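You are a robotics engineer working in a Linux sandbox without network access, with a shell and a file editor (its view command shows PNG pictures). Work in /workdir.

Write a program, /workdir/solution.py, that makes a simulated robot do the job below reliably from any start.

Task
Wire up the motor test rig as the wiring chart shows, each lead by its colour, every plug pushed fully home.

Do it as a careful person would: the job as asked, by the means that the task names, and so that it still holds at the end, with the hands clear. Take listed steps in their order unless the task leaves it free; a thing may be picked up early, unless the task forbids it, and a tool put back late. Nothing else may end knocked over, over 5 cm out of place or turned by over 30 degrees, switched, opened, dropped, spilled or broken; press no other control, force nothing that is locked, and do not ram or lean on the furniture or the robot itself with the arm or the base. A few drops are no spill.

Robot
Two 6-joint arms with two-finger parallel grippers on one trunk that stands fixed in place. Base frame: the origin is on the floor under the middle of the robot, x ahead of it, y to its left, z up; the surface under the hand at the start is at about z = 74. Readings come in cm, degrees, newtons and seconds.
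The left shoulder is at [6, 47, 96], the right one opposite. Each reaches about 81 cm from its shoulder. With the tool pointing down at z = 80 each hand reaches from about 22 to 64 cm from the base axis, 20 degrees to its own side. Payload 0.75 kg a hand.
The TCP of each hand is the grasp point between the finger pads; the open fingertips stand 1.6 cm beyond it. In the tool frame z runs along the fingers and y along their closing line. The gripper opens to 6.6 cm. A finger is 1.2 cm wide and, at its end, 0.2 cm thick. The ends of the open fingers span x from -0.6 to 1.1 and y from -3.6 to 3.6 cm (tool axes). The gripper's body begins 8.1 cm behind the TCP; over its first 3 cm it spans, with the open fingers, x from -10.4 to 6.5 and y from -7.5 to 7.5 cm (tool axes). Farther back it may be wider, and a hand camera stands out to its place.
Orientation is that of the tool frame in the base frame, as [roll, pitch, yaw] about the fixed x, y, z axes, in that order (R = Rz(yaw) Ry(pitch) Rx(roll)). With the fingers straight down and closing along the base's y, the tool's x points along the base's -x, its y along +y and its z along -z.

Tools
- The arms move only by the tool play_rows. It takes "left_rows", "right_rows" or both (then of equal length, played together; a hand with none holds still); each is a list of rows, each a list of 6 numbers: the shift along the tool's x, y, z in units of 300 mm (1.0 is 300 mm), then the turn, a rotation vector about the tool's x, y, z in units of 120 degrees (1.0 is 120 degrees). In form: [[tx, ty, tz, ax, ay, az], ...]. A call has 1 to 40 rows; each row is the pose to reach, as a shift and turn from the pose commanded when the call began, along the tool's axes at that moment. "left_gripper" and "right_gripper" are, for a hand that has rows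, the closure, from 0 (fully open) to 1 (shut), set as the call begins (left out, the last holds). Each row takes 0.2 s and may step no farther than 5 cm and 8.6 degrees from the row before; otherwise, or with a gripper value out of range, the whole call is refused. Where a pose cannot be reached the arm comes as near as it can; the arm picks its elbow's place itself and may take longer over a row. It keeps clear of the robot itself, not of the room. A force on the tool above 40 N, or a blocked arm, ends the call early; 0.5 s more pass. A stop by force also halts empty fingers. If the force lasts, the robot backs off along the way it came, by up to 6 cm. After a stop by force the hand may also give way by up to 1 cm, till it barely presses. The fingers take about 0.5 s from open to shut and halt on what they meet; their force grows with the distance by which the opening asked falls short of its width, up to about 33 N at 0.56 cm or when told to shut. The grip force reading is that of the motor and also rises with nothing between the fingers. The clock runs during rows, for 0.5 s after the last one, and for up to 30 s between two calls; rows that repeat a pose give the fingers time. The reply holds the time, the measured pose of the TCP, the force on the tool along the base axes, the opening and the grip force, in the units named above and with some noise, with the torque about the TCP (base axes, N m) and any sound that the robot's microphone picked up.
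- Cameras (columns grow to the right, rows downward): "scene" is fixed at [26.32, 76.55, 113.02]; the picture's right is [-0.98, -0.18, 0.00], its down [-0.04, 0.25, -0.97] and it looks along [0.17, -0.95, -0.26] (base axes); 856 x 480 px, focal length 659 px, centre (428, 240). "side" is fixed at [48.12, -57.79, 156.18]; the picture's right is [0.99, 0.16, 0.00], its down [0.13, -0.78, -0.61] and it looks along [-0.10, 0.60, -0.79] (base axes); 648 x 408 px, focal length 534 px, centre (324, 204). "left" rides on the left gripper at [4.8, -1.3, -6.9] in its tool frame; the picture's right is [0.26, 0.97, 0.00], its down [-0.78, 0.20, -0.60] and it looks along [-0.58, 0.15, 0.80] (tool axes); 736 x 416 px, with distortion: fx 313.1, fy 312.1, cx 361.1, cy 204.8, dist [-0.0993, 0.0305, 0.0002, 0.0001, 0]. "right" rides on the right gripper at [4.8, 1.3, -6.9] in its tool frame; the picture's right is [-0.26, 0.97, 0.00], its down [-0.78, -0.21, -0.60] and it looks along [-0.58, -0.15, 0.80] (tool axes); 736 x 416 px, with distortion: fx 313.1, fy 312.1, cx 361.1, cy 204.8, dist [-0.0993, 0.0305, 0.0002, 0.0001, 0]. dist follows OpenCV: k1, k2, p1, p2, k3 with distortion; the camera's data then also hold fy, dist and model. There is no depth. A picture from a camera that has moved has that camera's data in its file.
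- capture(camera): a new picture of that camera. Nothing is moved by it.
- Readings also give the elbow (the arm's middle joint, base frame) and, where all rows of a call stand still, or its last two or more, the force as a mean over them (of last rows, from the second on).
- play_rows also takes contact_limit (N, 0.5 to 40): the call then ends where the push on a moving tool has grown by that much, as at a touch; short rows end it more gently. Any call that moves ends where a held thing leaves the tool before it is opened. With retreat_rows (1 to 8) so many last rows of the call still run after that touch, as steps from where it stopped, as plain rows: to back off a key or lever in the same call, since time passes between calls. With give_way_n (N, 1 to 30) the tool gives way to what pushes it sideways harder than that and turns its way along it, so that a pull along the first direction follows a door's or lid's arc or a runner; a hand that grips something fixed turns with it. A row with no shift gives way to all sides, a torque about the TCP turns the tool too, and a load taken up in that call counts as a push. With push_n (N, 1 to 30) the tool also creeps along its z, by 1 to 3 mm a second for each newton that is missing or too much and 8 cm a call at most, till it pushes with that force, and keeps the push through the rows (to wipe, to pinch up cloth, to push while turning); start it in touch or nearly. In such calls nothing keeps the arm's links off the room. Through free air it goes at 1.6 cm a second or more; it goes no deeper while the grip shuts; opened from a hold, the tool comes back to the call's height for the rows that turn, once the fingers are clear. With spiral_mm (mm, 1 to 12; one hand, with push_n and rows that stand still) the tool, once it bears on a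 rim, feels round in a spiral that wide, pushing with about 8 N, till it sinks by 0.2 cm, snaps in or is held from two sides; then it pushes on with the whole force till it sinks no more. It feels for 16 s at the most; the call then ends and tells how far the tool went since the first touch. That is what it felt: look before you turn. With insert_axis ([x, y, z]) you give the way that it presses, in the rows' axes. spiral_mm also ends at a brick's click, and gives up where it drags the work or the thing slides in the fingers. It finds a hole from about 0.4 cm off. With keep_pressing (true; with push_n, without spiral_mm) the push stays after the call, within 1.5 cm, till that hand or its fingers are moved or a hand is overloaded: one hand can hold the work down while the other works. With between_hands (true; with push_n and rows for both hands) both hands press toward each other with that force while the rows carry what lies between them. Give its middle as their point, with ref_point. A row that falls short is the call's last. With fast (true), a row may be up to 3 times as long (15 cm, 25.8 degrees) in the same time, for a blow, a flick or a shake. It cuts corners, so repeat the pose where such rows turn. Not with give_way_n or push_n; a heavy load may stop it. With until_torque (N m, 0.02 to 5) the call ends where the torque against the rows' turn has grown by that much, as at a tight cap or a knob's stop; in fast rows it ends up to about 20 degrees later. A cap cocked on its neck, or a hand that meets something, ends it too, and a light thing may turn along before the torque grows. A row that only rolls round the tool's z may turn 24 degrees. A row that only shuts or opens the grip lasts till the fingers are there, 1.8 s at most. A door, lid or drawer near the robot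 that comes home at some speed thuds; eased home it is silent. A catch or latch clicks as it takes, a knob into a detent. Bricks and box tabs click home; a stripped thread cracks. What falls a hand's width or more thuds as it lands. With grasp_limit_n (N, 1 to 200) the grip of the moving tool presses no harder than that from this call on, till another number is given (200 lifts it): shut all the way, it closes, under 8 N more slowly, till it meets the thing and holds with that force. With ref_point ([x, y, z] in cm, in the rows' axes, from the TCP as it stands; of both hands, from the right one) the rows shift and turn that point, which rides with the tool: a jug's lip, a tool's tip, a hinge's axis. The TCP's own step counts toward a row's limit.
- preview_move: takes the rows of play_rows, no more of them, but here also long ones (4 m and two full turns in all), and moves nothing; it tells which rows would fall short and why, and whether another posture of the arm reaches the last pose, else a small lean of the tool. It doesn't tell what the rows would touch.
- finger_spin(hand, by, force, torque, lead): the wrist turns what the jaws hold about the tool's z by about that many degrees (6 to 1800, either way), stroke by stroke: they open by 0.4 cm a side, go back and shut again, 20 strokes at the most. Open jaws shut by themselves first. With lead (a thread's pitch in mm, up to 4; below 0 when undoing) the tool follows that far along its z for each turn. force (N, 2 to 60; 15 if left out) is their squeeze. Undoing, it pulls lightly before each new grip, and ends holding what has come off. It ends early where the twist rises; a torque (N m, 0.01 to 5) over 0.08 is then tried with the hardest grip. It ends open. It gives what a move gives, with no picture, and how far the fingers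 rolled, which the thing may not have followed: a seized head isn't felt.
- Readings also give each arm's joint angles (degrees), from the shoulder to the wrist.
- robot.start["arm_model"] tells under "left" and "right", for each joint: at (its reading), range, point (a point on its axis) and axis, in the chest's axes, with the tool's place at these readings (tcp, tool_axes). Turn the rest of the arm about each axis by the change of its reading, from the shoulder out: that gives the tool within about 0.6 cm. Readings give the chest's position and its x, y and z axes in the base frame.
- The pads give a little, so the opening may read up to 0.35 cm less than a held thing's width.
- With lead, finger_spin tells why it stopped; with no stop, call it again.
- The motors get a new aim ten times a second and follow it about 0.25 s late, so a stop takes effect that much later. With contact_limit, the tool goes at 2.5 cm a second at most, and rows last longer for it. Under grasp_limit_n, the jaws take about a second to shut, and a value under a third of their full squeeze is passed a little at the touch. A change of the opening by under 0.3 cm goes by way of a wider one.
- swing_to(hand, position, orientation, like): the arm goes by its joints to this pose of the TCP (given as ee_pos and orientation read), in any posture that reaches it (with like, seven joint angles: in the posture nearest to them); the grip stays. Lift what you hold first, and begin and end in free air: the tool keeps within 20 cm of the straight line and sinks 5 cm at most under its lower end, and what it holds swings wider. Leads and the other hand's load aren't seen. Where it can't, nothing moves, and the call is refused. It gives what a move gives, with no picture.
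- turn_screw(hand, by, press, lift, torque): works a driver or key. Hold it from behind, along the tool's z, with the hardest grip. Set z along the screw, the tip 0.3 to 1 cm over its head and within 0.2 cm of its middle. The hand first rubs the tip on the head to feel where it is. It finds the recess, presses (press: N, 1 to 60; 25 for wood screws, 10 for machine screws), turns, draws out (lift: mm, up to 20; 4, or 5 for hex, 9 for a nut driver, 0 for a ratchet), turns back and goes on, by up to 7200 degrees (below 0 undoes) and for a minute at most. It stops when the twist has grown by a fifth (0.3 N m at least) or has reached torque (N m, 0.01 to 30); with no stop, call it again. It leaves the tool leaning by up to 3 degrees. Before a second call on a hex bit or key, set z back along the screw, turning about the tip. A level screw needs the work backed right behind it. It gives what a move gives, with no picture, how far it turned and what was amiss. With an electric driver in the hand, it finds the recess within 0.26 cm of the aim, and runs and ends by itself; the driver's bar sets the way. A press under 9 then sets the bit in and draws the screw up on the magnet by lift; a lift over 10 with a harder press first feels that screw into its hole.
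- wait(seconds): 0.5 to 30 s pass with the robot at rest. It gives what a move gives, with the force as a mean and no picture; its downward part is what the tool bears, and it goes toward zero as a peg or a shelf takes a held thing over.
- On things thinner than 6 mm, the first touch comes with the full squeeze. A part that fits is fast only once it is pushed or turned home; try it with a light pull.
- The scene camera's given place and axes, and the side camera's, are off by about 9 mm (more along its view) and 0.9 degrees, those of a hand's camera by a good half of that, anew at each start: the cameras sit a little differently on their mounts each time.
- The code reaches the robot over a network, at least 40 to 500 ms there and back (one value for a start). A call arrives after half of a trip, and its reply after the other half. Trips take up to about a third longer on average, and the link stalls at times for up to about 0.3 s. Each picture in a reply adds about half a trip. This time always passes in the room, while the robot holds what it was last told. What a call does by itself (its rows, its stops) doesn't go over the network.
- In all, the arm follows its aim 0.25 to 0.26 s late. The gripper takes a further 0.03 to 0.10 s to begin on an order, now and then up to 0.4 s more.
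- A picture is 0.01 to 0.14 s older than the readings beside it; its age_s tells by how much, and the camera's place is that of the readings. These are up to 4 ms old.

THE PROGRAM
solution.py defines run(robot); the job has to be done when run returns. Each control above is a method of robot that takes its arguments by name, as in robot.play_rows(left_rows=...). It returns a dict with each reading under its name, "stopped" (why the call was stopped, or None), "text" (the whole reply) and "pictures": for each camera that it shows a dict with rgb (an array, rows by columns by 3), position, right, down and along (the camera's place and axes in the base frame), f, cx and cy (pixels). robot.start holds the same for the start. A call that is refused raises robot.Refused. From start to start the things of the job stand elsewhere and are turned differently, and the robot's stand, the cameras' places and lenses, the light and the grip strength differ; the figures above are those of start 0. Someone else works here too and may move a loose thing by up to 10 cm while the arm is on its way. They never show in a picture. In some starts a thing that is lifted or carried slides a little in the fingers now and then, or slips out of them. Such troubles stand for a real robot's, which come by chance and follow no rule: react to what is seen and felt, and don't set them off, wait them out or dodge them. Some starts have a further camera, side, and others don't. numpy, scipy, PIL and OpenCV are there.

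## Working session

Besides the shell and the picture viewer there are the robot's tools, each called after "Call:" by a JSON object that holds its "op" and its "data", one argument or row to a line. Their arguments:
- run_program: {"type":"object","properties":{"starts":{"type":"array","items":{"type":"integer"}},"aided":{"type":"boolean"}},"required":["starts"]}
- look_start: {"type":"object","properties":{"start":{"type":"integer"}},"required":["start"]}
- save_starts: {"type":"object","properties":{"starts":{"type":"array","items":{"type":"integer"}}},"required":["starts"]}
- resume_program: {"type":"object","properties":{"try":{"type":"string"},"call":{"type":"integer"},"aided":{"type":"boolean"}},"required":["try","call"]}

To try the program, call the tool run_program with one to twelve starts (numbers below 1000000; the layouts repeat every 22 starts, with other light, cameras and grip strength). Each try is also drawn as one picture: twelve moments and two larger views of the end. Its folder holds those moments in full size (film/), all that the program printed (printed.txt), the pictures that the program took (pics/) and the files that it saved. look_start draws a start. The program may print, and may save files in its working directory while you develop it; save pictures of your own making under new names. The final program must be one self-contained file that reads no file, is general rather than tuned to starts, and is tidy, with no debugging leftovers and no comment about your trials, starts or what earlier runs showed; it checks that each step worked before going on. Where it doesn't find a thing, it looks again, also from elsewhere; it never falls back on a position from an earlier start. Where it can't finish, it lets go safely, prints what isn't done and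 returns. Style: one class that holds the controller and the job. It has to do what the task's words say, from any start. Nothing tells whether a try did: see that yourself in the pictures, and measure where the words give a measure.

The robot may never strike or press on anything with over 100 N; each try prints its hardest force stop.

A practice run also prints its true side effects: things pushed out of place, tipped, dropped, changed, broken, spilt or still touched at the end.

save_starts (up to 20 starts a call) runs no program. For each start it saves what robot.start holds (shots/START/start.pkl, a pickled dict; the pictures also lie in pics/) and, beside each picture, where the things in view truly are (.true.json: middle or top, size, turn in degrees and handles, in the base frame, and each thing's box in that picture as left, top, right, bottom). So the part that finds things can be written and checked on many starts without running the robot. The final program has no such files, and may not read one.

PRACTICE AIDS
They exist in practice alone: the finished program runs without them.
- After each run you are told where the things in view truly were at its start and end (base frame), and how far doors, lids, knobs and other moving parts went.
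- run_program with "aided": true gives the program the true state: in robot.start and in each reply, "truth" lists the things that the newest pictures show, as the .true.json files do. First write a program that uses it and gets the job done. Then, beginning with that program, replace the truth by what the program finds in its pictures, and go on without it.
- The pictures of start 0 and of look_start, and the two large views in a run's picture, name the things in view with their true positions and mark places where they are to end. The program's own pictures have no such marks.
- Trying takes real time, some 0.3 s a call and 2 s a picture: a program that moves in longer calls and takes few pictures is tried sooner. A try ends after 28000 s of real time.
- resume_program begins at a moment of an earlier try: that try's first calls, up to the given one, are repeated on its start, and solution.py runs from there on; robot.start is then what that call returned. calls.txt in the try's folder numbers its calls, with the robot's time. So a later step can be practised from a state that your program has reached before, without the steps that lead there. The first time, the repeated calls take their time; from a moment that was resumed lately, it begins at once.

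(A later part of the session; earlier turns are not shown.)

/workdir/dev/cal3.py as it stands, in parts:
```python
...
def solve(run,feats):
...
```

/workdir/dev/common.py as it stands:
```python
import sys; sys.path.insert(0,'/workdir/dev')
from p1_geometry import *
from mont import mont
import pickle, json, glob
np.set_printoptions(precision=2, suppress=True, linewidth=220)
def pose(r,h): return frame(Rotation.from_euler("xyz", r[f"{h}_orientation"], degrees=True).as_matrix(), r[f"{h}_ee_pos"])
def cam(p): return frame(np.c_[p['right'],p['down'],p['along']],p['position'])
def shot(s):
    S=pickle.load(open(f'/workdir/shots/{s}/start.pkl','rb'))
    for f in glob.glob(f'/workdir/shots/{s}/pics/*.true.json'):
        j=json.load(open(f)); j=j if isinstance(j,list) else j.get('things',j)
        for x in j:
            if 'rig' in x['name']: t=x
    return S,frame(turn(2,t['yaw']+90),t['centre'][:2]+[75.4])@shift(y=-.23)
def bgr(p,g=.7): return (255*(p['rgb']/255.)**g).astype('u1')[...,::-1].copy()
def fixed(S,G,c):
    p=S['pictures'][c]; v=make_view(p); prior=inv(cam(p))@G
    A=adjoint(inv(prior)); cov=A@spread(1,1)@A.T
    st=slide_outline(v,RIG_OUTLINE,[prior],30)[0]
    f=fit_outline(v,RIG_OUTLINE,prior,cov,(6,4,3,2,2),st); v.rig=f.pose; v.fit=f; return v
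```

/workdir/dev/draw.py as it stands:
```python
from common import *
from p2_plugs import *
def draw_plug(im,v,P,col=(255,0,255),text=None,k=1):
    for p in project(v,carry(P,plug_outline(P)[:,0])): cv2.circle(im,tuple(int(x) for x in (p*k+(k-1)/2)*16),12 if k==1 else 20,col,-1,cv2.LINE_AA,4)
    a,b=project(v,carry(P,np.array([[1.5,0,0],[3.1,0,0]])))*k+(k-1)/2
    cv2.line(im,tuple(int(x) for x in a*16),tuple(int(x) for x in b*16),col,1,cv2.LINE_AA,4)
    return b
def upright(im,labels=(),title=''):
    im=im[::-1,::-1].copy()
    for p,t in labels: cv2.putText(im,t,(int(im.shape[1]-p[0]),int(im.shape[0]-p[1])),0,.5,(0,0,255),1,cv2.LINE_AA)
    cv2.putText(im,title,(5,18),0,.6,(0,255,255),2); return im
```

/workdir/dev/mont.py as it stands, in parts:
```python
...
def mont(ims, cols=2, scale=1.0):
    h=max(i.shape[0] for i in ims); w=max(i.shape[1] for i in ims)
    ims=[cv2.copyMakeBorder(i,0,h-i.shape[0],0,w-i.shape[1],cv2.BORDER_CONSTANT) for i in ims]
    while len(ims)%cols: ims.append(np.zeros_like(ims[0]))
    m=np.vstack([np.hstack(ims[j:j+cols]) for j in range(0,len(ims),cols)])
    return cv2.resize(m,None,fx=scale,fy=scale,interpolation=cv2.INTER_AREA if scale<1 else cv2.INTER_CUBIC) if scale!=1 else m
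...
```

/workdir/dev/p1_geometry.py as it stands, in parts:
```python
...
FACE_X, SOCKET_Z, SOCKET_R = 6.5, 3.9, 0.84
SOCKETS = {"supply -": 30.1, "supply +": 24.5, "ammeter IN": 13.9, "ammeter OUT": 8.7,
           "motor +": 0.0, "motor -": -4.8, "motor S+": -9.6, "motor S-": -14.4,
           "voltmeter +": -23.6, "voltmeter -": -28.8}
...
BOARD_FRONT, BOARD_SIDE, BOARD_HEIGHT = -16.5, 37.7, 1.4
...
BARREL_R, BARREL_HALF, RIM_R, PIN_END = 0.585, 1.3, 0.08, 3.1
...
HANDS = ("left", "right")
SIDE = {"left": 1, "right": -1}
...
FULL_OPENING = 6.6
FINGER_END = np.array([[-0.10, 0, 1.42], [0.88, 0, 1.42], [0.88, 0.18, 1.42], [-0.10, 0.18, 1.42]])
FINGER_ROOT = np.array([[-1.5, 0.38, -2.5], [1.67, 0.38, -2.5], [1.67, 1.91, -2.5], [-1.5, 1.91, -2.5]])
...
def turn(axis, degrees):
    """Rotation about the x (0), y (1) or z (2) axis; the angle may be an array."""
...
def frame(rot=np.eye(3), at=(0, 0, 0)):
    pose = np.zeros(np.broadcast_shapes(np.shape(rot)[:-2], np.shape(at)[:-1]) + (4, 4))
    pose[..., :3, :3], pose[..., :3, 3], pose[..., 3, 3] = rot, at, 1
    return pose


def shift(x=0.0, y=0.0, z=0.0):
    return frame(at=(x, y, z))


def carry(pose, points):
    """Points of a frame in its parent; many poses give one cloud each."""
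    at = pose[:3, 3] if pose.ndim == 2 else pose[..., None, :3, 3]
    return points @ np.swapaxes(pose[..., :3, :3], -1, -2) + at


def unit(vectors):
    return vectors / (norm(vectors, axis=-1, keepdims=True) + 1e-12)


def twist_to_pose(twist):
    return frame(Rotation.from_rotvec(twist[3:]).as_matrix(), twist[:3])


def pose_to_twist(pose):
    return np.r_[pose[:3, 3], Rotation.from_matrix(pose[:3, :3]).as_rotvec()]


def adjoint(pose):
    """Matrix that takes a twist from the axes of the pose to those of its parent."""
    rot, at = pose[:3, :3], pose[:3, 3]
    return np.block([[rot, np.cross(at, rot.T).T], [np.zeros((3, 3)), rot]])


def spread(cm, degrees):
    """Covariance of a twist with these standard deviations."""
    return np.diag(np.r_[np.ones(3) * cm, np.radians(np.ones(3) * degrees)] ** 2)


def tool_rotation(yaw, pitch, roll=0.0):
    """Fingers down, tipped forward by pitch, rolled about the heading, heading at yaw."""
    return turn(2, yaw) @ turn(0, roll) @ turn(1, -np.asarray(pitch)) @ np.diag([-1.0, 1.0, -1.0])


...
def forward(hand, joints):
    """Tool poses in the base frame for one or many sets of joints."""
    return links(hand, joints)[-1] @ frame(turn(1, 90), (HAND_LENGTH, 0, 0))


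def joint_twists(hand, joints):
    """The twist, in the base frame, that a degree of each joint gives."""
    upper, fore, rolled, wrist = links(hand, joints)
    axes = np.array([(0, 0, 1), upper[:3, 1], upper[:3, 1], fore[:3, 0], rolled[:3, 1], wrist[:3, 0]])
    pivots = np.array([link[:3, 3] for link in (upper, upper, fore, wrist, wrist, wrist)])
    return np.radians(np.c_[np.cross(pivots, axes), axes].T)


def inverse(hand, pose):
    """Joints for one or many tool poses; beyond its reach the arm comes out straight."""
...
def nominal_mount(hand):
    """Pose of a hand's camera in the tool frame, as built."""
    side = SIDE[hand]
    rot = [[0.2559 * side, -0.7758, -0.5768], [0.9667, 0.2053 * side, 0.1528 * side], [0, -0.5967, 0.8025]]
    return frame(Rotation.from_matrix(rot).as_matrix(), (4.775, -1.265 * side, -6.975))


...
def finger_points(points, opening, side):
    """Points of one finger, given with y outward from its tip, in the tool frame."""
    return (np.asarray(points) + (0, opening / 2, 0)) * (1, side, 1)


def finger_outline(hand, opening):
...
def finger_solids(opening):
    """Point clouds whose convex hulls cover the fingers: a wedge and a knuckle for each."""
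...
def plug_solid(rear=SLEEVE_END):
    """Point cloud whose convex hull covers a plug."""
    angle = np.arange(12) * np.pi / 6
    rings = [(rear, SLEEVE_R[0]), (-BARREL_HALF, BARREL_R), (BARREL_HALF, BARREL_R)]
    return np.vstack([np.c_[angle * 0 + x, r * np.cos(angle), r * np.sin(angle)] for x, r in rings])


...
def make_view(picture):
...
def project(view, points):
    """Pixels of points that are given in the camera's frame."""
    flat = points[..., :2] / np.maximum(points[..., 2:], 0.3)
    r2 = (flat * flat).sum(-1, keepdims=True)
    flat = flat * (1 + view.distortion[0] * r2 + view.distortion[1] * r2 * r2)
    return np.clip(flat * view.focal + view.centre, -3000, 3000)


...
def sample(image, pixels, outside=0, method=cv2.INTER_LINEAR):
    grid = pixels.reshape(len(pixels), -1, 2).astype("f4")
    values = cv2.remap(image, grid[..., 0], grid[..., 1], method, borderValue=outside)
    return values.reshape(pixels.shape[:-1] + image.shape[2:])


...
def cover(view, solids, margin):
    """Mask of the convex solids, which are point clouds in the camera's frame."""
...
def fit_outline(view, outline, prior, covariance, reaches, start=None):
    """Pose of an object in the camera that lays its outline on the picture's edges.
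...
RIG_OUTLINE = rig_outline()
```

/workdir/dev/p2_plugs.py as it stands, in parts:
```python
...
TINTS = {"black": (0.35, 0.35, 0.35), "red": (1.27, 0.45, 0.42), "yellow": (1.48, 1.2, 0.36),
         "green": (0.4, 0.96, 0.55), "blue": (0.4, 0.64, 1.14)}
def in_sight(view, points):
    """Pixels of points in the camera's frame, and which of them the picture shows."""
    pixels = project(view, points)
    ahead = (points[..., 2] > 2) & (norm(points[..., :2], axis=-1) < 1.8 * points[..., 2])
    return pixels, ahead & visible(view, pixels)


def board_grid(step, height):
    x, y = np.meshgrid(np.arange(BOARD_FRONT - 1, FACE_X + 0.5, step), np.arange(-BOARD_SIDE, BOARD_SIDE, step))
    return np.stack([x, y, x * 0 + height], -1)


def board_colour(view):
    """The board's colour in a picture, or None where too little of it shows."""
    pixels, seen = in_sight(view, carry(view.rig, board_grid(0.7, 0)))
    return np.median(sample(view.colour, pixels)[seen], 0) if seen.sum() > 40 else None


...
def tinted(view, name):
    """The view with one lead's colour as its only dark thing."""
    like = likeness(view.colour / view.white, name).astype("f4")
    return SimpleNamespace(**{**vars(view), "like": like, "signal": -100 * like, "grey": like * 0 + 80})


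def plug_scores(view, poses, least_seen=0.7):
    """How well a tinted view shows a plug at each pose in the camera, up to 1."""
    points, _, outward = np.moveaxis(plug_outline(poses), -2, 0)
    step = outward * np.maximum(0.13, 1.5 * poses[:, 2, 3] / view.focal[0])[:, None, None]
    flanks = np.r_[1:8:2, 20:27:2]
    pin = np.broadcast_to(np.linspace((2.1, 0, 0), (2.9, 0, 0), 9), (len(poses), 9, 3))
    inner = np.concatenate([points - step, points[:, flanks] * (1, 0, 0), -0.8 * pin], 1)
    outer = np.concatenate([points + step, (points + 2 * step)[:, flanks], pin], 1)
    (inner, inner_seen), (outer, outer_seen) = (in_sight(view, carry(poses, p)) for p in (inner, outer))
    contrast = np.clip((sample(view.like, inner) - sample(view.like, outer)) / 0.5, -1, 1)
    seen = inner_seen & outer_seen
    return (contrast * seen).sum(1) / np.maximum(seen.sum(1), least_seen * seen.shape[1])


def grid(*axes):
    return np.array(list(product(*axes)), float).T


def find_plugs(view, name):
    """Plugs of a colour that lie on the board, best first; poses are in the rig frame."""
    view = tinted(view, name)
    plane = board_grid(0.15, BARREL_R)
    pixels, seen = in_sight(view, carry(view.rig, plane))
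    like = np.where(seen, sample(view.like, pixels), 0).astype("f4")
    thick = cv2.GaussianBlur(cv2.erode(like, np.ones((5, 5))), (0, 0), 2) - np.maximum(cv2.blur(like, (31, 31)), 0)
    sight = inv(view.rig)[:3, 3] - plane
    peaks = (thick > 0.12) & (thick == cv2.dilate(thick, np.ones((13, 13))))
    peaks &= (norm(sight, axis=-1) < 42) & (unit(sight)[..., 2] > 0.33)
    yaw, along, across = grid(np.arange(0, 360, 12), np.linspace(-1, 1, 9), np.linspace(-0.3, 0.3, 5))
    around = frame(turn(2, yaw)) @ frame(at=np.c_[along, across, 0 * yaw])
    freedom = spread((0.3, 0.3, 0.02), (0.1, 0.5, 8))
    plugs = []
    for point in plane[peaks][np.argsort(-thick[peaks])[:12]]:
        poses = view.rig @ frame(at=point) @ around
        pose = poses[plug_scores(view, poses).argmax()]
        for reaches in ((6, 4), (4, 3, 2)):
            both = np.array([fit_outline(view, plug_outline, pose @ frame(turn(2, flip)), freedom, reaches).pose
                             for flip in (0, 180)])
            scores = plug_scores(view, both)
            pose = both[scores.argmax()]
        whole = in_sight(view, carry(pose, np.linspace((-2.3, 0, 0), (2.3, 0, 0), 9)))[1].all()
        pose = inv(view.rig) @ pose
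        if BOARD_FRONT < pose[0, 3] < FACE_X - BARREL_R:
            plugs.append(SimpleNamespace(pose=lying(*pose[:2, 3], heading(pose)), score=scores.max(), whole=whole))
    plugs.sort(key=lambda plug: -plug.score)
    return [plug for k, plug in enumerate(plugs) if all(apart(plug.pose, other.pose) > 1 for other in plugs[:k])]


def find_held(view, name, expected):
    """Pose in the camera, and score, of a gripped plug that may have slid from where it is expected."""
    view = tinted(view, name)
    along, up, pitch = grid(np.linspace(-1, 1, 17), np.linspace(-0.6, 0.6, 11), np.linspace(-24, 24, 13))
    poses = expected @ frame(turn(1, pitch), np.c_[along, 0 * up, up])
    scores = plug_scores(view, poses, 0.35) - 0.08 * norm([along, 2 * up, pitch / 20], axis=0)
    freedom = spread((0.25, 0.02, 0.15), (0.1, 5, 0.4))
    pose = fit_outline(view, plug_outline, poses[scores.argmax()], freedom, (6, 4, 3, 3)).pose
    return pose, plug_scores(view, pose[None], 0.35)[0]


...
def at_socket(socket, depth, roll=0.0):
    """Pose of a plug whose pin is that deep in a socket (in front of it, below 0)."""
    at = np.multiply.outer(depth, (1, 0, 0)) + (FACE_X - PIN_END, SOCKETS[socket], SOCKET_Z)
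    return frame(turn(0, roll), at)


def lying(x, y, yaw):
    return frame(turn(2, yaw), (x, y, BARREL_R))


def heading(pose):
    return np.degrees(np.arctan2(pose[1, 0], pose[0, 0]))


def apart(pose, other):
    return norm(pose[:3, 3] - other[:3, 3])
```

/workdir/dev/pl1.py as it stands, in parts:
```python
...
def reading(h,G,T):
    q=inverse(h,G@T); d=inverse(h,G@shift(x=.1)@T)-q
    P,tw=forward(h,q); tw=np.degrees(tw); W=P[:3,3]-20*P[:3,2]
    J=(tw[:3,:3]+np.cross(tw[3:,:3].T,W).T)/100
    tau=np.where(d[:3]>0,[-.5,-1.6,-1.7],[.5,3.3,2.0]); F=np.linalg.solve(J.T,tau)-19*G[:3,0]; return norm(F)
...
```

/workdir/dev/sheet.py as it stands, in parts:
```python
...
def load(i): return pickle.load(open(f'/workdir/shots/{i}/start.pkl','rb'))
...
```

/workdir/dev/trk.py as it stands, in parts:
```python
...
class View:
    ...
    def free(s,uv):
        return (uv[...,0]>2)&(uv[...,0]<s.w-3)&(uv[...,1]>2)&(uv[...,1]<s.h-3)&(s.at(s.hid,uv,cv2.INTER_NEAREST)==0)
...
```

```bash
cd /workdir && cat > dev/p3_reach.py <<'E'
from p2_plugs import *

# Boxes, as lowest and highest corner, that the hands keep clear of: instruments, motor, knobs, wall.
OBSTACLES = [((6.5, 19.9, -2), (16, 34.7, 10.8)), ((6.5, 5.6, -2), (16, 17, 10.8)),
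             ((6.5, -17.1, -2), (16, 2.7, 6.9)), ((6.5, -31.9, -2), (16, -20.5, 10.8)),
             ((8.6, -13.5, 0), (14, -2.1, 12.6)), ((5.2, 21.1, 7.6), (7, 26, 9.6)),
             ((5.2, 6.9, 7.6), (7, 8.9, 9.6)), ((5.2, -30.7, 7.6), (7, -28.7, 9.6)),
             ((14, -200, 13), (200, 200, 200))]
STAND = [((-60, -80, 0), (18, 80, 83.3))]  # in the base frame
GRIPPER_BOXES = [((-2.2, -7.5, -10.4), (2.2, 7.5, -7.4)), ((-11.2, -2.3, -13.6), (-3, 2.3, -9)),
                 ((3, -2.4, -9.6), (6.5, 2.4, -6.8)), ((-3.5, -3.5, -23), (3.5, 3.5, -10))]


def box_edges(low, high):
    points = grid(*(np.linspace(a, b, int((b - a) / 2) + 2) for a, b in zip(low, high))).T
    return points[((points == low) | (points == high)).sum(1) >= 2]


def finger_cloud(opening):
    wedge = FINGER_END + (FINGER_ROOT - FINGER_END) * np.linspace(0, 1.35, 7)[:, None, None]
    knuckle = grid((-2.5, 0, 2.7), (0.7, 2.8), (-4.4, -5.5, -7.4)).T
    return np.vstack([finger_points(np.vstack([*wedge, knuckle]), opening, side) for side in (1, -1)])


def box_gap(clouds, boxes):
    """Least distance from each point cloud to the boxes; below 0 inside them."""
    gaps = []
    for low, high in boxes:
        out = np.maximum(low - clouds, clouds - high)
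        gaps.append((norm(np.maximum(out, 0), axis=-1) + np.minimum(out.max(-1), 0)).min(-1))
    return np.min(gaps, 0)


def excess(amount, scale):
    return (np.maximum(amount, 0) / scale) ** 2


def strain(joints):
    """Cost of arm postures: rising toward a straight elbow or wrist, infinite past the limits."""
    _, dip, bend, roll, pitch, spin = np.moveaxis(joints, -1, 0)
    bad = (dip > -10) | (bend < 26) | (bend > 145) | (pitch < 14) | (pitch > 120)
    bad |= np.maximum(np.abs(roll), np.abs(spin)) > 168
    return np.where(bad, np.inf, excess(50 - bend, 15) + excess(28 - pitch, 8))


def grip(pitch):
    """Pose of the tool in the frame of the plug that it holds, leaning back by pitch."""
    rot = tool_rotation(0, pitch)
    return frame(rot, np.array([-0.15, 0, 0.1]) - rot @ (0.39, 0, 1.0))


GRIPPER_BODY = np.vstack([box_edges(*box) for box in GRIPPER_BOXES])
E
cat > dev/p4_class.py <<'E'
from p3_reach import *
from p3_chart import *

# What each joint trails its command by through friction, and the least turn worth reversing for.
JOINT_LAG = np.array([0.14, 1.10, 0.50, 0.18, 0.26, 0.14])
JOINT_STEP = np.array([0.04, 0.12, 0.15, 0.12, 0.12, 0.2])
JOINT_PLAY = np.array([0.04, 0.04, 0.04, 0.12, 0.12, 0.12])
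JOINT_STIFFNESS = np.array([4.0, 3.5, 6.0, 1.1, 3.5, 3.0])  # N m a degree

UNKNOWNS = {"rig": np.s_[0:6], ("left", "joints"): np.s_[6:12], ("left", "mount"): np.s_[12:18],
            ("right", "joints"): np.s_[18:24], ("right", "mount"): np.s_[24:30]}
PRIOR_SIGMA = np.r_[4, 4, 1, np.radians([0.05, 0.05, 5]),
                    np.tile(np.r_[1.0, 0.5, 0.5, 2.5, 2.5, 2.5, 0.35, 0.35, 0.55, np.radians([0.4] * 3)], 2)]

# Places of the hands in the base frame: x, y outward, z, yaw inward and pitch. The first is for resting.
LOOKOUTS = [(25, 40, 104, 35, 36), (27, 20, 104, 15, 33), (27, 45, 104, 10, 33), (27, 8, 104, 35, 30)]
PICK_OPENING, RELEASE_OPENING = 2.5, 2.2
HOME_DEPTH = 1.8
HOVER = 5.0


class Wiring:
    """Finds the rig, reads its chart and plugs in the leads, one hand at a time."""

    def __init__(self, robot):
        self.robot = robot
        self.reading = robot.start
        self.command = {hand: self.joints(hand) for hand in HANDS}
        self.way = {hand: np.zeros(6) for hand in HANDS}
        self.resting = set()
        self.rig_guess = np.eye(4)
        self.errors = np.zeros(len(PRIOR_SIGMA))
        self.covariance = np.diag(PRIOR_SIGMA ** 2)
        self.sightings = []
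        self.residual = {hand: np.eye(4) for hand in HANDS}
        self.white = {}
        self.chart = {}
        self.plugged = set()
        self.loose = {colour: [] for colour in TINTS}
        self.held = None

    # ------------------------------------------------------------------------------ calibration

    def joints(self, hand):
        rot = Rotation.from_euler("xyz", self.reading[f"{hand}_orientation"], degrees=True).as_matrix()
        return inverse(hand, frame(rot, self.reading[f"{hand}_ee_pos"]))

    def opening(self, hand):
        return self.reading[f"{hand}_grip_width"]

    def rig(self):
        return self.rig_guess @ twist_to_pose(self.errors[UNKNOWNS["rig"]])

    def mount(self, hand):
        return nominal_mount(hand) @ twist_to_pose(self.errors[UNKNOWNS[hand, "mount"]])

    def tool_at(self, hand, joints):
        """Where the tool truly is, in the rig frame, at these joint readings."""
        return self.residual[hand] @ inv(self.rig()) @ forward(hand, joints + self.errors[UNKNOWNS[hand, "joints"]])

    def tool(self, hand):
        return self.tool_at(hand, self.joints(hand))

    def joints_for(self, hand, tool):
        """Joint readings at which the tool truly is at a pose in the rig frame."""
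        return inverse(hand, self.rig() @ inv(self.residual[hand]) @ tool) - self.errors[UNKNOWNS[hand, "joints"]]

    def predict(self, hand, joints):
        """Pose of the rig (of the fingers, without joints) in a hand's camera.

        Also gives its slopes against the unknowns and the scatter of single pictures.
        """
        slopes = np.zeros((6, len(self.errors)))
        if joints is None:
            slopes[:, UNKNOWNS[hand, "mount"]] = -adjoint(self.mount(hand))
            return inv(self.mount(hand)), slopes, spread(0.02, 0.15)
        joints, to_rig = joints + self.errors[UNKNOWNS[hand, "joints"]], inv(self.rig())
        tool, twists = to_rig @ forward(hand, joints), adjoint(to_rig) @ joint_twists(hand, joints)
        camera = tool @ self.mount(hand)
        slopes[:, UNKNOWNS["rig"]] = np.eye(6)
        slopes[:, UNKNOWNS[hand, "joints"]] = -twists
        slopes[:, UNKNOWNS[hand, "mount"]] = -adjoint(camera)
        scatter = twists * JOINT_PLAY ** 2 @ twists.T + adjoint(tool) @ spread(0.04, 0.08) @ adjoint(tool).T
        return inv(camera), slopes, scatter

    def calibrate(self, hand, joints, fit):
        """Add a sighting, and fit the rig's place, the joints' offsets and the cameras' mounts to all."""
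        self.sightings.append((hand, joints, fit))
        for tolerance in (200, 40, 20):
            normal, pull = np.diag(PRIOR_SIGMA ** -2), -self.errors / PRIOR_SIGMA ** 2
            for *seen_from, sighting in self.sightings:
                pose, slopes, scatter = self.predict(*seen_from)
                weight = np.linalg.solve(np.eye(6) + sighting.information @ scatter, sighting.information)
                misfit = pose_to_twist(inv(pose) @ sighting.pose)
                if sighting is not fit or tolerance < 200:
                    weight = weight / (1 + misfit @ weight @ misfit / tolerance)
                normal = normal + slopes.T @ weight @ slopes
                pull = pull + slopes.T @ weight @ misfit
            self.covariance = inv(normal)
            self.errors = self.errors + self.covariance @ pull

    def match(self, view, hand, joints, outline):
        prior, slopes, scatter = self.predict(hand, joints)
        return search_outline(view, outline, prior, slopes @ self.covariance @ slopes.T + scatter)

    def learn_mount(self, view, hand):
        fit = self.match(view, hand, None, finger_outline(hand, self.opening(hand)))
        if fit.share > 0.7:
            self.calibrate(hand, None, fit)

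    # ------------------------------------------------------------------------------------ sight

    def capture(self, hand):
        """A new picture of a hand's camera, with the fingers and what they hold masked."""
        view = make_view(self.robot.capture(camera=hand)["pictures"][hand])
        if self.held is None and self.opening(hand) > 2 and self.mount_is_unsure(hand):
            self.learn_mount(view, hand)
        solids = [carry(inv(self.mount(hand)), solid) for solid in finger_solids(self.opening(hand))]
        view.fingers = {side: cover(view, pair, 2) for side, pair in ((1, solids[:2]), (-1, solids[2:]))}
        view.hidden = view.fingers[1] | view.fingers[-1]
        return view

    def mount_is_unsure(self, hand):
        return sum(seen_by == hand and joints is None for seen_by, joints, _ in self.sightings) < 6

    def look(self, hand, view=None):
        """A picture placed against the rig's edges: view.rig is the rig's pose in the camera."""
        view, joints = view or self.capture(hand), self.joints(hand)
        fingers = view.hidden
        plugs = [self.predict(hand, joints)[0] @ at_socket(socket, HOME_DEPTH) for socket in self.plugged]
        plugs += [inv(self.mount(hand)) @ self.held.pose] if self.held else []
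        view.hidden = fingers | cover(view, [carry(plug, plug_solid()) for plug in plugs], 3)
        fit = self.match(view, hand, joints, RIG_OUTLINE)
        view.hidden, view.matched = fingers, fit.matched if fit.share > 0.5 and fit.matched >= 25 else 0
        if view.matched:
            self.calibrate(hand, joints, fit)
        expected = self.predict(hand, joints)[0]
        view.rig = fit.pose if view.matched else expected
        self.residual[hand] = inv(view.rig) @ expected
        self.white[hand] = view.white = board_colour(view, self.white.get(hand))
        return view

    def look_at(self, target, distance, yaw, pitch, hands=HANDS, opening=FULL_OPENING):
        """Look at a point from about that far and that way, in the half of the picture that is free."""
        turns, tips, nearer = grid(np.arange(-75, 76, 15), np.arange(-15, 16, 5), (1.0, 0.85, 1.15))
        rot = tool_rotation(yaw + turns, pitch + tips)
        options = []
        for hand in hands:
            aim = carry(nominal_mount(hand), np.outer(distance * nearer, unit(np.array([0, -0.3, 1]))))
            tools = frame(rot, target - np.einsum("nij,nj->ni", rot, aim))
            costs = self.cost(hand, tools, opening, 3.5) + excess(5 - tools[:, 2, 3], 1)
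            costs += (turns / 25) ** 2 + (tips / 8) ** 2 + ((nearer - 1) / 0.15) ** 2
            options.append((costs.min() + (hand in self.resting), hand, tools[costs.argmin()]))
        cost, hand, tool = min(options, key=lambda option: option[0])
        if not np.isfinite(cost):
            return None
        self.travel(hand, tool, opening)
        return self.look(hand)

    # ----------------------------------------------------------------------------------- motion

    def clearance(self, tools, opening):
        """Least gap between the gripper, at each of these poses, and its surroundings."""
        boxes = OBSTACLES + [((2.5, SOCKETS[socket] - 0.6, 3.3), (7, SOCKETS[socket] + 0.6, 4.5))
                             for socket in self.plugged]
        body, fingers = carry(tools, GRIPPER_BODY), carry(tools, finger_cloud(opening))
        return np.min([box_gap(body, boxes) - 0.5, box_gap(carry(self.rig(), body), STAND) - 0.5,
                       box_gap(fingers, boxes), box_gap(carry(self.rig(), fingers), STAND),
                       body[..., 2].min(-1) - 1.8], 0)

    def cost(self, hand, tools, opening, room=1.0):
        """How unfit tool poses are, by the arm's posture and by the room around the gripper."""
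        costs = strain(self.joints_for(hand, tools))
        reachable = np.isfinite(costs)
        gaps = self.clearance(tools[reachable], opening) / room
        costs[reachable] += np.where(gaps < 0.25, np.inf, excess(1 - gaps, 0.5))
        return costs

    def paced(self, hand, path, pace):
        """Joint waypoints cut into steps of at most pace cm and a like turn."""
        steps = []
        for start, end in zip([self.joints(hand)] + path, path):
            poses = forward(hand, np.linspace(start, end, 7))
            twists = np.array([pose_to_twist(step) for step in inv(poses[:-1]) @ poses[1:]])
            size = 6 * max(norm(twists[:, :3], axis=1).max() / pace,
                           np.degrees(norm(twists[:, 3:], axis=1).max()) / min(3 * pace, 6.0))
            count = int(max(size, np.abs(end - start).max() / 10)) + 1
            steps += list(np.linspace(start, end, count + 1)[1:])
        return steps

    def lead(self, hand, steps):
        """Commands that make the joints, which trail by their friction, pass through the steps."""
        at, way, commands = self.joints(hand), self.way[hand], []
        lag = self.command[hand] - at
        for joints in steps:
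            new_way = np.where(np.abs(joints - at) > JOINT_STEP, np.sign(joints - at), way)
            lag, way = lag + (new_way - way) * JOINT_LAG, new_way
            at = np.where((joints - at) * way > 0, joints, at)
            commands.append(at + lag)
        self.way[hand] = way
        return commands

    def play(self, hand, commands, opening=None):
        """Send joint commands as rows; raises where the arm is stopped or the held plug is lost."""
        self.resting.discard(hand)
        options = {} if opening is None else {f"{hand}_gripper": float(1 - opening / FULL_OPENING)}
        rows = []
        for joints in self.bridged(hand, commands):
            rows.append(joints)
        for first in range(0, len(rows), 40):
            steps = inv(forward(hand, self.command[hand])) @ forward(hand, np.array(rows[first:first + 40]))
            options[f"{hand}_rows"] = [(pose_to_twist(step) / ROW_UNITS).tolist() for step in steps]
            self.reading = self.robot.play_rows(**options)
            self.command[hand] = rows[first:first + 40][-1]
            if self.held and self.opening(hand) < 0.6:
                self.held = None
                problem = "the plug slipped out of the fingers"
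            else:
                problem = self.reading["stopped"]
            if self.reading["stopped"]:
                self.command[hand], self.way[hand] = self.joints(hand), np.zeros(6)
            if problem:
                raise RuntimeError(problem)

    def bridged(self, hand, commands):
        """The commands, with rows put in where one would step too far."""
        for start, end in zip([self.command[hand]] + commands, commands):
            step = pose_to_twist(inv(forward(hand, start)) @ forward(hand, end))
            count = int(max(norm(step[:3]) / 4.7, np.degrees(norm(step[3:])) / 8.0)) + 1
            yield from np.linspace(start, end, count + 1)[1:]

    def move(self, hand, path, pace, opening=None):
        commands = self.lead(hand, self.paced(hand, path, pace))
        self.play(hand, commands + commands[-1:], opening)

    def glide(self, hand, tool, pace=0.6, opening=None):
        self.move(hand, [self.joints_for(hand, tool)], pace, opening)

    def travel(self, hand, tool, opening=None):
        """Go to a far pose by the lowest way that keeps clear, after sending the other hand to rest."""
        for other in set(HANDS) - {hand} - self.resting:
            self.rest(other)
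        self.move(hand, self.route(hand, tool, max(opening or 0, self.opening(hand))),
                  2.5 if self.held else 3.5, opening)

    def route(self, hand, goal, opening):
        here, options = self.tool(hand), []
        raised = [shift(-back, 0, up) for back, up in ((0, 2), (2, 4), (5, 7), (8, 12))]
        for vias in [[]] + [vias for lift in raised for vias in ([lift @ here], [lift @ goal],
                                                                [lift @ here, lift @ goal])]:
            path = [self.joints_for(hand, tool) for tool in vias + [goal]]
            if not np.isfinite([strain(joints) for joints in path[:-1]]).all():
                continue
            legs = [np.linspace(start, end, 12) for start, end in zip([self.joints(hand)] + path, path)]
            tools = self.tool_at(hand, np.vstack(legs))
            gaps = np.minimum(self.clearance(tools, opening), carry(tools, finger_cloud(opening))[..., 2].min(1) - 1)
            if self.held:
                gaps = np.minimum(gaps, box_gap(carry(tools @ self.held.pose, np.array([[PIN_END, 0, 0]])), OBSTACLES) - 1)
            gone = np.r_[0, np.cumsum(norm(np.diff(tools[:, :3, 3], axis=0), axis=1))]
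            wanted = np.minimum(2.5, np.minimum(gaps[0] + 0.3 * gone, gaps[-1] + 0.3 * (gone[-1] - gone)))
            options.append((max((wanted - gaps).max(), 0.2), path))
            if options[-1][0] <= 0.2:
                break
        return min(options, key=lambda option: option[0])[1]

    def lookout(self, hand, number):
        x, y, z, yaw, pitch = LOOKOUTS[number]
        return frame(tool_rotation(-SIDE[hand] * yaw, pitch), (x, SIDE[hand] * y, z))

    def rest(self, hand):
        goal = self.tool_at(hand, inverse(hand, self.lookout(hand, 0)))
        self.move(hand, self.route(hand, goal, self.opening(hand)), 3.5)
        self.resting.add(hand)

    def set_fingers(self, hand, opening):
        self.play(hand, [self.command[hand]] * 3, opening)

    # ---------------------------------------------------------------------------- getting ready

    def find_rig(self):
        """Find the rig by the ammeter's yellow face, from one lookout after another."""
        for hand in HANDS:
            self.learn_mount(make_view(self.robot.start["pictures"][hand]), hand)
        for number in range(len(LOOKOUTS)):
            for hand in HANDS:
                self.move(hand, [inverse(hand, self.lookout(hand, number))], 3.5)
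                view, joints = self.capture(hand), self.joints(hand)
                camera, fits = forward(hand, joints) @ self.mount(hand), []
                for self.rig_guess in rig_guesses(view, camera):
                    fit = self.match(view, hand, joints, RIG_OUTLINE)
                    fits.append((fit.matched * (fit.share > 0.6), self.rig_guess))
                matched, self.rig_guess = max(fits, key=lambda fit: fit[0], default=(0, self.rig_guess))
                if matched > 150 and self.look(hand, view).matched:
                    return
                self.move(hand, [inverse(hand, self.lookout(hand, 0))], 3.5)
        raise RuntimeError("the rig was not found")

    def learn_arm(self, hand):
        """Look at the rig from several postures, nearer each time, to learn how the arm truly stands."""
        side, good = SIDE[hand], 0
        for y, distance, yaw, pitch in ((14, 36, -25, 25), (12, 28, 0, 10), (20, 22, 10, 25), (4, 22, -55, 25),
                                        (14, 30, -10, 20), (20, 30, -30, 15), (8, 26, -30, 20)):
            view = self.look_at((2, side * y, 0), distance, side * yaw, pitch, [hand])
            good += view is not None and view.matched > 80
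            if good == 4:
                return
        raise RuntimeError(f"the {hand} camera does not make out the rig")
E
```

```text
(no output)
```

```bash
cd /workdir && cat > dev/x4.py <<'E'
from draw import *
V=pickle.load(open('dev/plugviews.pkl','rb'))[1::2]; ims=[]
for i in map(int,sys.argv[1:]):
    e=V[i]; v=make_view(e['pic']); v.rig=e['rig']; v.hidden=e['hidden']; v.white=board_colour(v).astype('f4'); k=4
    im=cv2.resize(bgr(e['pic']),None,fx=k,fy=k,interpolation=cv2.INTER_CUBIC); L=[]
    lk=cv2.resize(cv2.cvtColor(np.clip(tinted(v,'black').like*170,0,255).astype('u1'),cv2.COLOR_GRAY2BGR),None,fx=k,fy=k,interpolation=cv2.INTER_CUBIC)
    for r in find_plugs(v,'black'):
        if r.score>.4: draw_plug(im,v,v.rig@r.pose,k=k); print(i,r.score,r.whole,r.pose[:2,3],heading(r.pose))
    print(' true',plug_scores(tinted(v,'black'),np.array([v.rig@lying(x,6.05,-90) for x in(-3.7,-7.3)])))
    c=project(v,carry(v.rig,np.array([-5.5,6,.6])))*k
    for x in (im,lk): ims.append(upright(cv2.getRectSubPix(x,(700,400),tuple(c)),title=str(i)))
cv2.imwrite('v/a.jpg',mont(ims,2))
E
python3 dev/x4.py 50 16 27 33
```

```text
50 0.8420342185280539 True [-3.75  6.24] 76.13530200332524
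50 0.8245340520685369 True [-7.47  6.18] 75.81625199036363
50 0.5038985512473366 True [-11.45  -4.33] 89.12930207732059
50 0.4819732666015625 True [-3.81 11.  ] 98.01640525310027
 true [0.85 0.87]
16 0.8145156166770241 True [-7.28  6.12] -89.7459484588757
 true [0.8  0.79]
27 0.7042814401479868 True [-3.69  6.87] 74.31463469484679
 true [0.5 0.8]
33 0.7660913711939102 True [-3.68  6.16] -90.63587576381074
 true [0.74 0.75]
```

View /workdir/v/a.jpg

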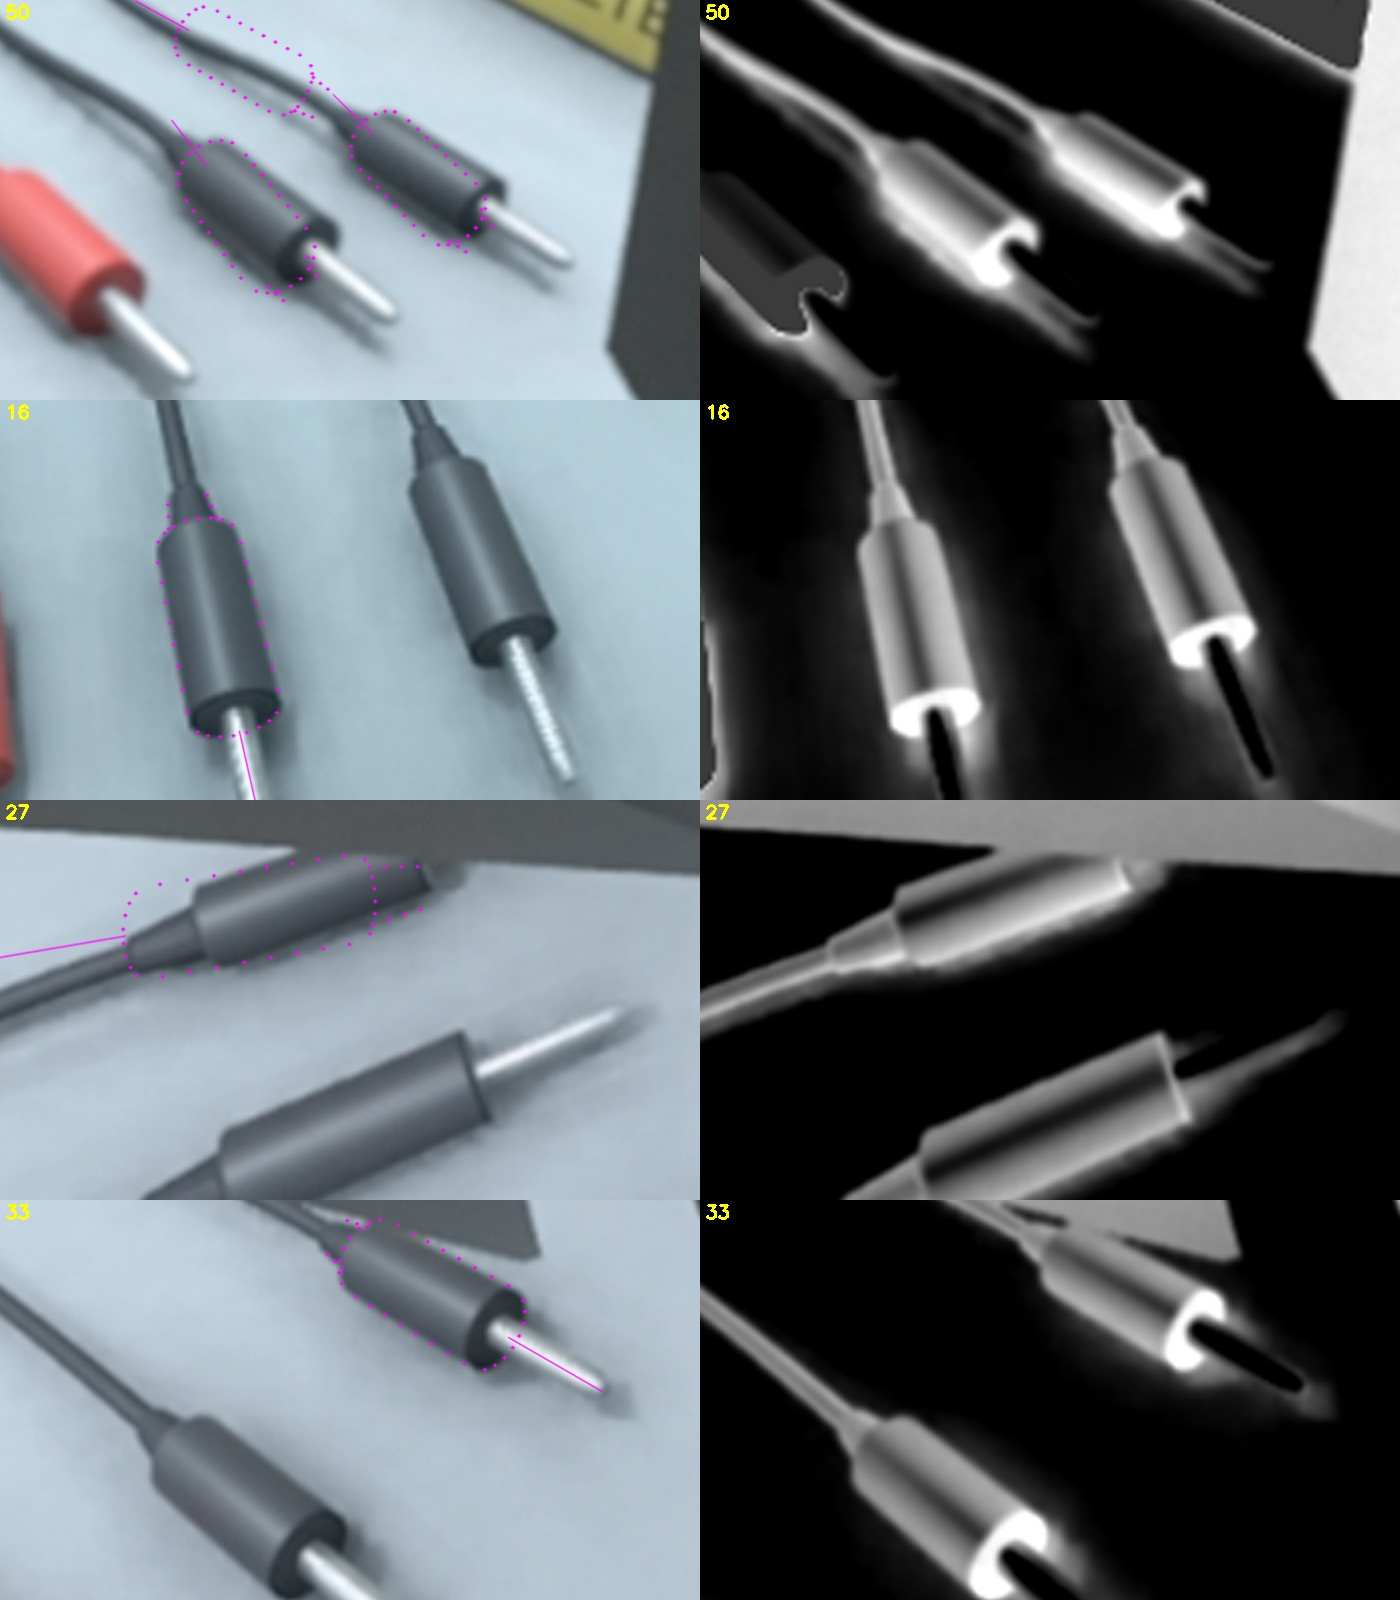

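```bash
cd /workdir && python3 - <<'E'
s=open('/workdir/dev/p2_plugs.py').read()
a=s.index('def find_plugs('); b=s.index('def find_held(')
s=s[:a]+'''def thick_places(view):
    """Places and bearings at which something as thick as a barrel lies on the board of a tinted view."""
    plane = board_grid(0.2, BARREL_R)
    pixels, seen = in_sight(view, carry(view.rig, plane))
    like = np.where(seen, np.minimum(sample(view.like, pixels), 1), 0.3).astype("f4")
    x, y = np.meshgrid(*[np.arange(-12, 13) * 0.2] * 2)
    bearings, responses = np.arange(0, 180, 15), []
    for angle in np.radians(bearings):
        along, across = x * np.cos(angle) + y * np.sin(angle), y * np.cos(angle) - x * np.sin(angle)
        bands = [(np.abs(along) < 1.2) & (np.abs(across - offset) < 0.27) for offset in (-1.3, -0.3, 0.3, 1.3)]
        means = [cv2.filter2D(like, -1, (band / band.sum()).astype("f4")) for band in bands]
        responses.append(np.minimum(means[1] - means[0], means[2] - means[3]))
    thick, sight = np.max(responses, 0), inv(view.rig)[:3, 3] - plane
    peaks = seen & (thick > 0.15) & (thick == cv2.dilate(thick, np.ones((11, 11))))
    peaks &= (norm(sight, axis=-1) < 42) & (unit(sight)[..., 2] > 0.33)
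    places = np.c_[plane[peaks][:, :2], bearings[np.argmax(responses, 0)[peaks]]]
    return places[np.argsort(-thick[peaks])[:8]]


def find_plugs(view, name):
    """Plugs of a colour that lie on the board, best first; poses are in the rig frame."""
    view = tinted(view, name)
    yaw, along, across = grid(np.arange(-24, 25, 6), np.linspace(-0.9, 0.9, 10), np.linspace(-0.3, 0.3, 5))
    around = frame(turn(2, yaw), np.c_[along, across, 0 * yaw])
    freedom = spread((0.3, 0.3, 0.02), (0.1, 0.5, 8))
    plugs = []
    for (x, y, bearing), flip in product(thick_places(view), (0, 180)):
        poses = view.rig @ lying(x, y, bearing + flip) @ around
        pose = fit_outline(view, plug_outline, poses[plug_scores(view, poses).argmax()], freedom, (4, 3, 2)).pose
        score, whole = plug_scores(view, pose[None])[0], in_sight(view, carry(pose, plug_solid()))[1].all()
        pose = inv(view.rig) @ pose
        if BOARD_FRONT < pose[0, 3] < FACE_X - BARREL_R:
            plugs.append(SimpleNamespace(pose=lying(*pose[:2, 3], heading(pose)), score=score, whole=whole))
    plugs.sort(key=lambda plug: -plug.score)
    return [plug for k, plug in enumerate(plugs) if all(apart(plug.pose, other.pose) > 1.1 for other in plugs[:k])]


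'''+s[b:]
s=s.replace("points[:, flanks] * (1, 0, 0)","points[:, flanks] * (1, 0.5, 0.5)")
s=s.replace('''def board_colour(view):
    """The board's colour in a picture, or None where too little of it shows."""''','''def board_colour(view, otherwise):
    """The board's colour in a picture, if enough of it shows."""''').replace("if seen.sum() > 40 else None","if seen.sum() > 40 else otherwise")
open('/workdir/dev/p2_plugs.py','w').write(s)
E
sed -i 's/board_colour(v)/board_colour(v,None)/' dev/x3.py dev/x4.py; python3 dev/x3.py; sed -i 's/\[1::2\]/[0::2]/' dev/x3.py; python3 dev/x3.py
```

```text
0.7619378383343036
blue 50 50 score [0.72 0.89 0.91 0.92 0.93] err [ 0.02 -0.04 -0.3 ] [0.09 0.03 2.86] flips []
   false [(0.56, 50, array([ 0.1, -6.9])), (0.54, 31, array([  3.4, -15.1])), (0.5, 18, array([ 2.7, -9.3])), (0.5, 27, array([ 2.7, -9.4]))] missed [(24, 27), (25, 36), (25, 34)]
green 38 38 score [0.64 0.9  0.91 0.92 0.93] err [ 0.01 -0.04 -0.03] [ 0.2   0.06 25.97] flips [(50, np.float64(0.64))]
   false [(0.71, 42, array([-3.6, -7. ])), (0.5, 43, array([ -3.5, -17.2])), (0.49, 19, array([ -3.6, -17. ])), (0.49, 28, array([ -5.2, -27.2]))] missed [(25, 33), (25, 31)]
black 36 36 score [0.67 0.71 0.79 0.87 0.9 ] err [-0.12  0.02  0.21] [ 0.28  0.18 62.56] flips [(41, np.float64(0.71)), (50, np.float64(0.74)), (50, np.float64(0.71)), (50, np.float64(0.67)), (51, np.float64(0.76))]
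   false [(0.57, 22, array([-3.7, 30.2])), (0.57, 41, array([-3.8, -5.5])), (0.57, 42, array([-4.1, 10.2])), (0.55, 35, array([-4.2, 11.3]))] missed []
yellow 16 15 score [0.51 0.77 0.9  0.91 0.92] err [-0.03 -0.01  0.01] [0.15 0.04 0.4 ] flips [(23, np.float64(0.51))]
   false [(0.54, 43, array([-10.4, -20.3])), (0.54, 43, array([-10.8, -23.3])), (0.53, 26, array([-10.5, -19.5])), (0.53, 42, array([-11. , -12.6]))] missed [(25, 30)]
red 17 17 score [0.88 0.88 0.9  0.91 0.93] err [-0.26  0.01 -0.04] [0.2  0.04 0.49] flips []
   false [(0.53, 35, array([-10.9,  24.3])), (0.52, 34, array([-14.2,  22.5])), (0.51, 34, array([-10.9,  23.3])), (0.51, 34, array([-10.6,  19. ]))] missed []
0.5543158342253487
blue 41 41 score [0.68 0.73 0.92 0.92 0.93] err [ 0.   -0.04 -0.28] [0.17 0.02 2.17] flips []
   false [(0.53, 41, array([  3.5, -11.2])), (0.52, 25, array([ -0.6, -25. ])), (0.52, 27, array([ -0.2, -20.5])), (0.52, 41, array([  3.4, -12.6]))] missed [(6, 33), (7, 34), (38, 26), (43, 31)]
green 34 34 score [0.89 0.89 0.91 0.92 0.93] err [-0.03 -0.05 -0.06] [0.13 0.04 1.24] flips []
   false [(0.51, 24, array([ -7.4, -18.9])), (0.5, 24, array([ -4.2, -22.5])), (0.5, 25, array([ -7.4, -19.1])), (0.49, 24, array([ -8. , -16.2]))] missed []
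black 41 41 score [0.71 0.75 0.83 0.88 0.91] err [-0.1   0.03  0.13] [0.21 0.07 2.77] flips []
   false [(0.57, 7, array([-7.8, 11.3])), (0.57, 35, array([-4.2, 11.4])), (0.57, 38, array([-4.2, 11.2])), (0.56, 7, array([-4.4, 11.6]))] missed [(17, 30), (17, 30)]
yellow 12 12 score [0.9  0.9  0.91 0.92 0.92] err [-0.07 -0.03  0.12] [0.14 0.03 0.53] flips []
   false [(0.77, 41, array([-10.6,  -7.2])), (0.73, 8, array([-10.8,  -7.1])), (0.72, 7, array([-14.2,  -7.2])), (0.57, 25, array([-10.6, -19.6]))] missed []
red 18 18 score [0.87 0.89 0.91 0.93 0.94] err [-0.04  0.02 -0.07] [0.21 0.04 0.78] flips []
   false [(0.75, 17, array([-10.9,   7.7])), (0.52, 15, array([-10.6,  19.4])), (0.51, 15, array([-11. ,  22.3])), (0.5, 18, array([-14.2,  24.9]))] missed []
```

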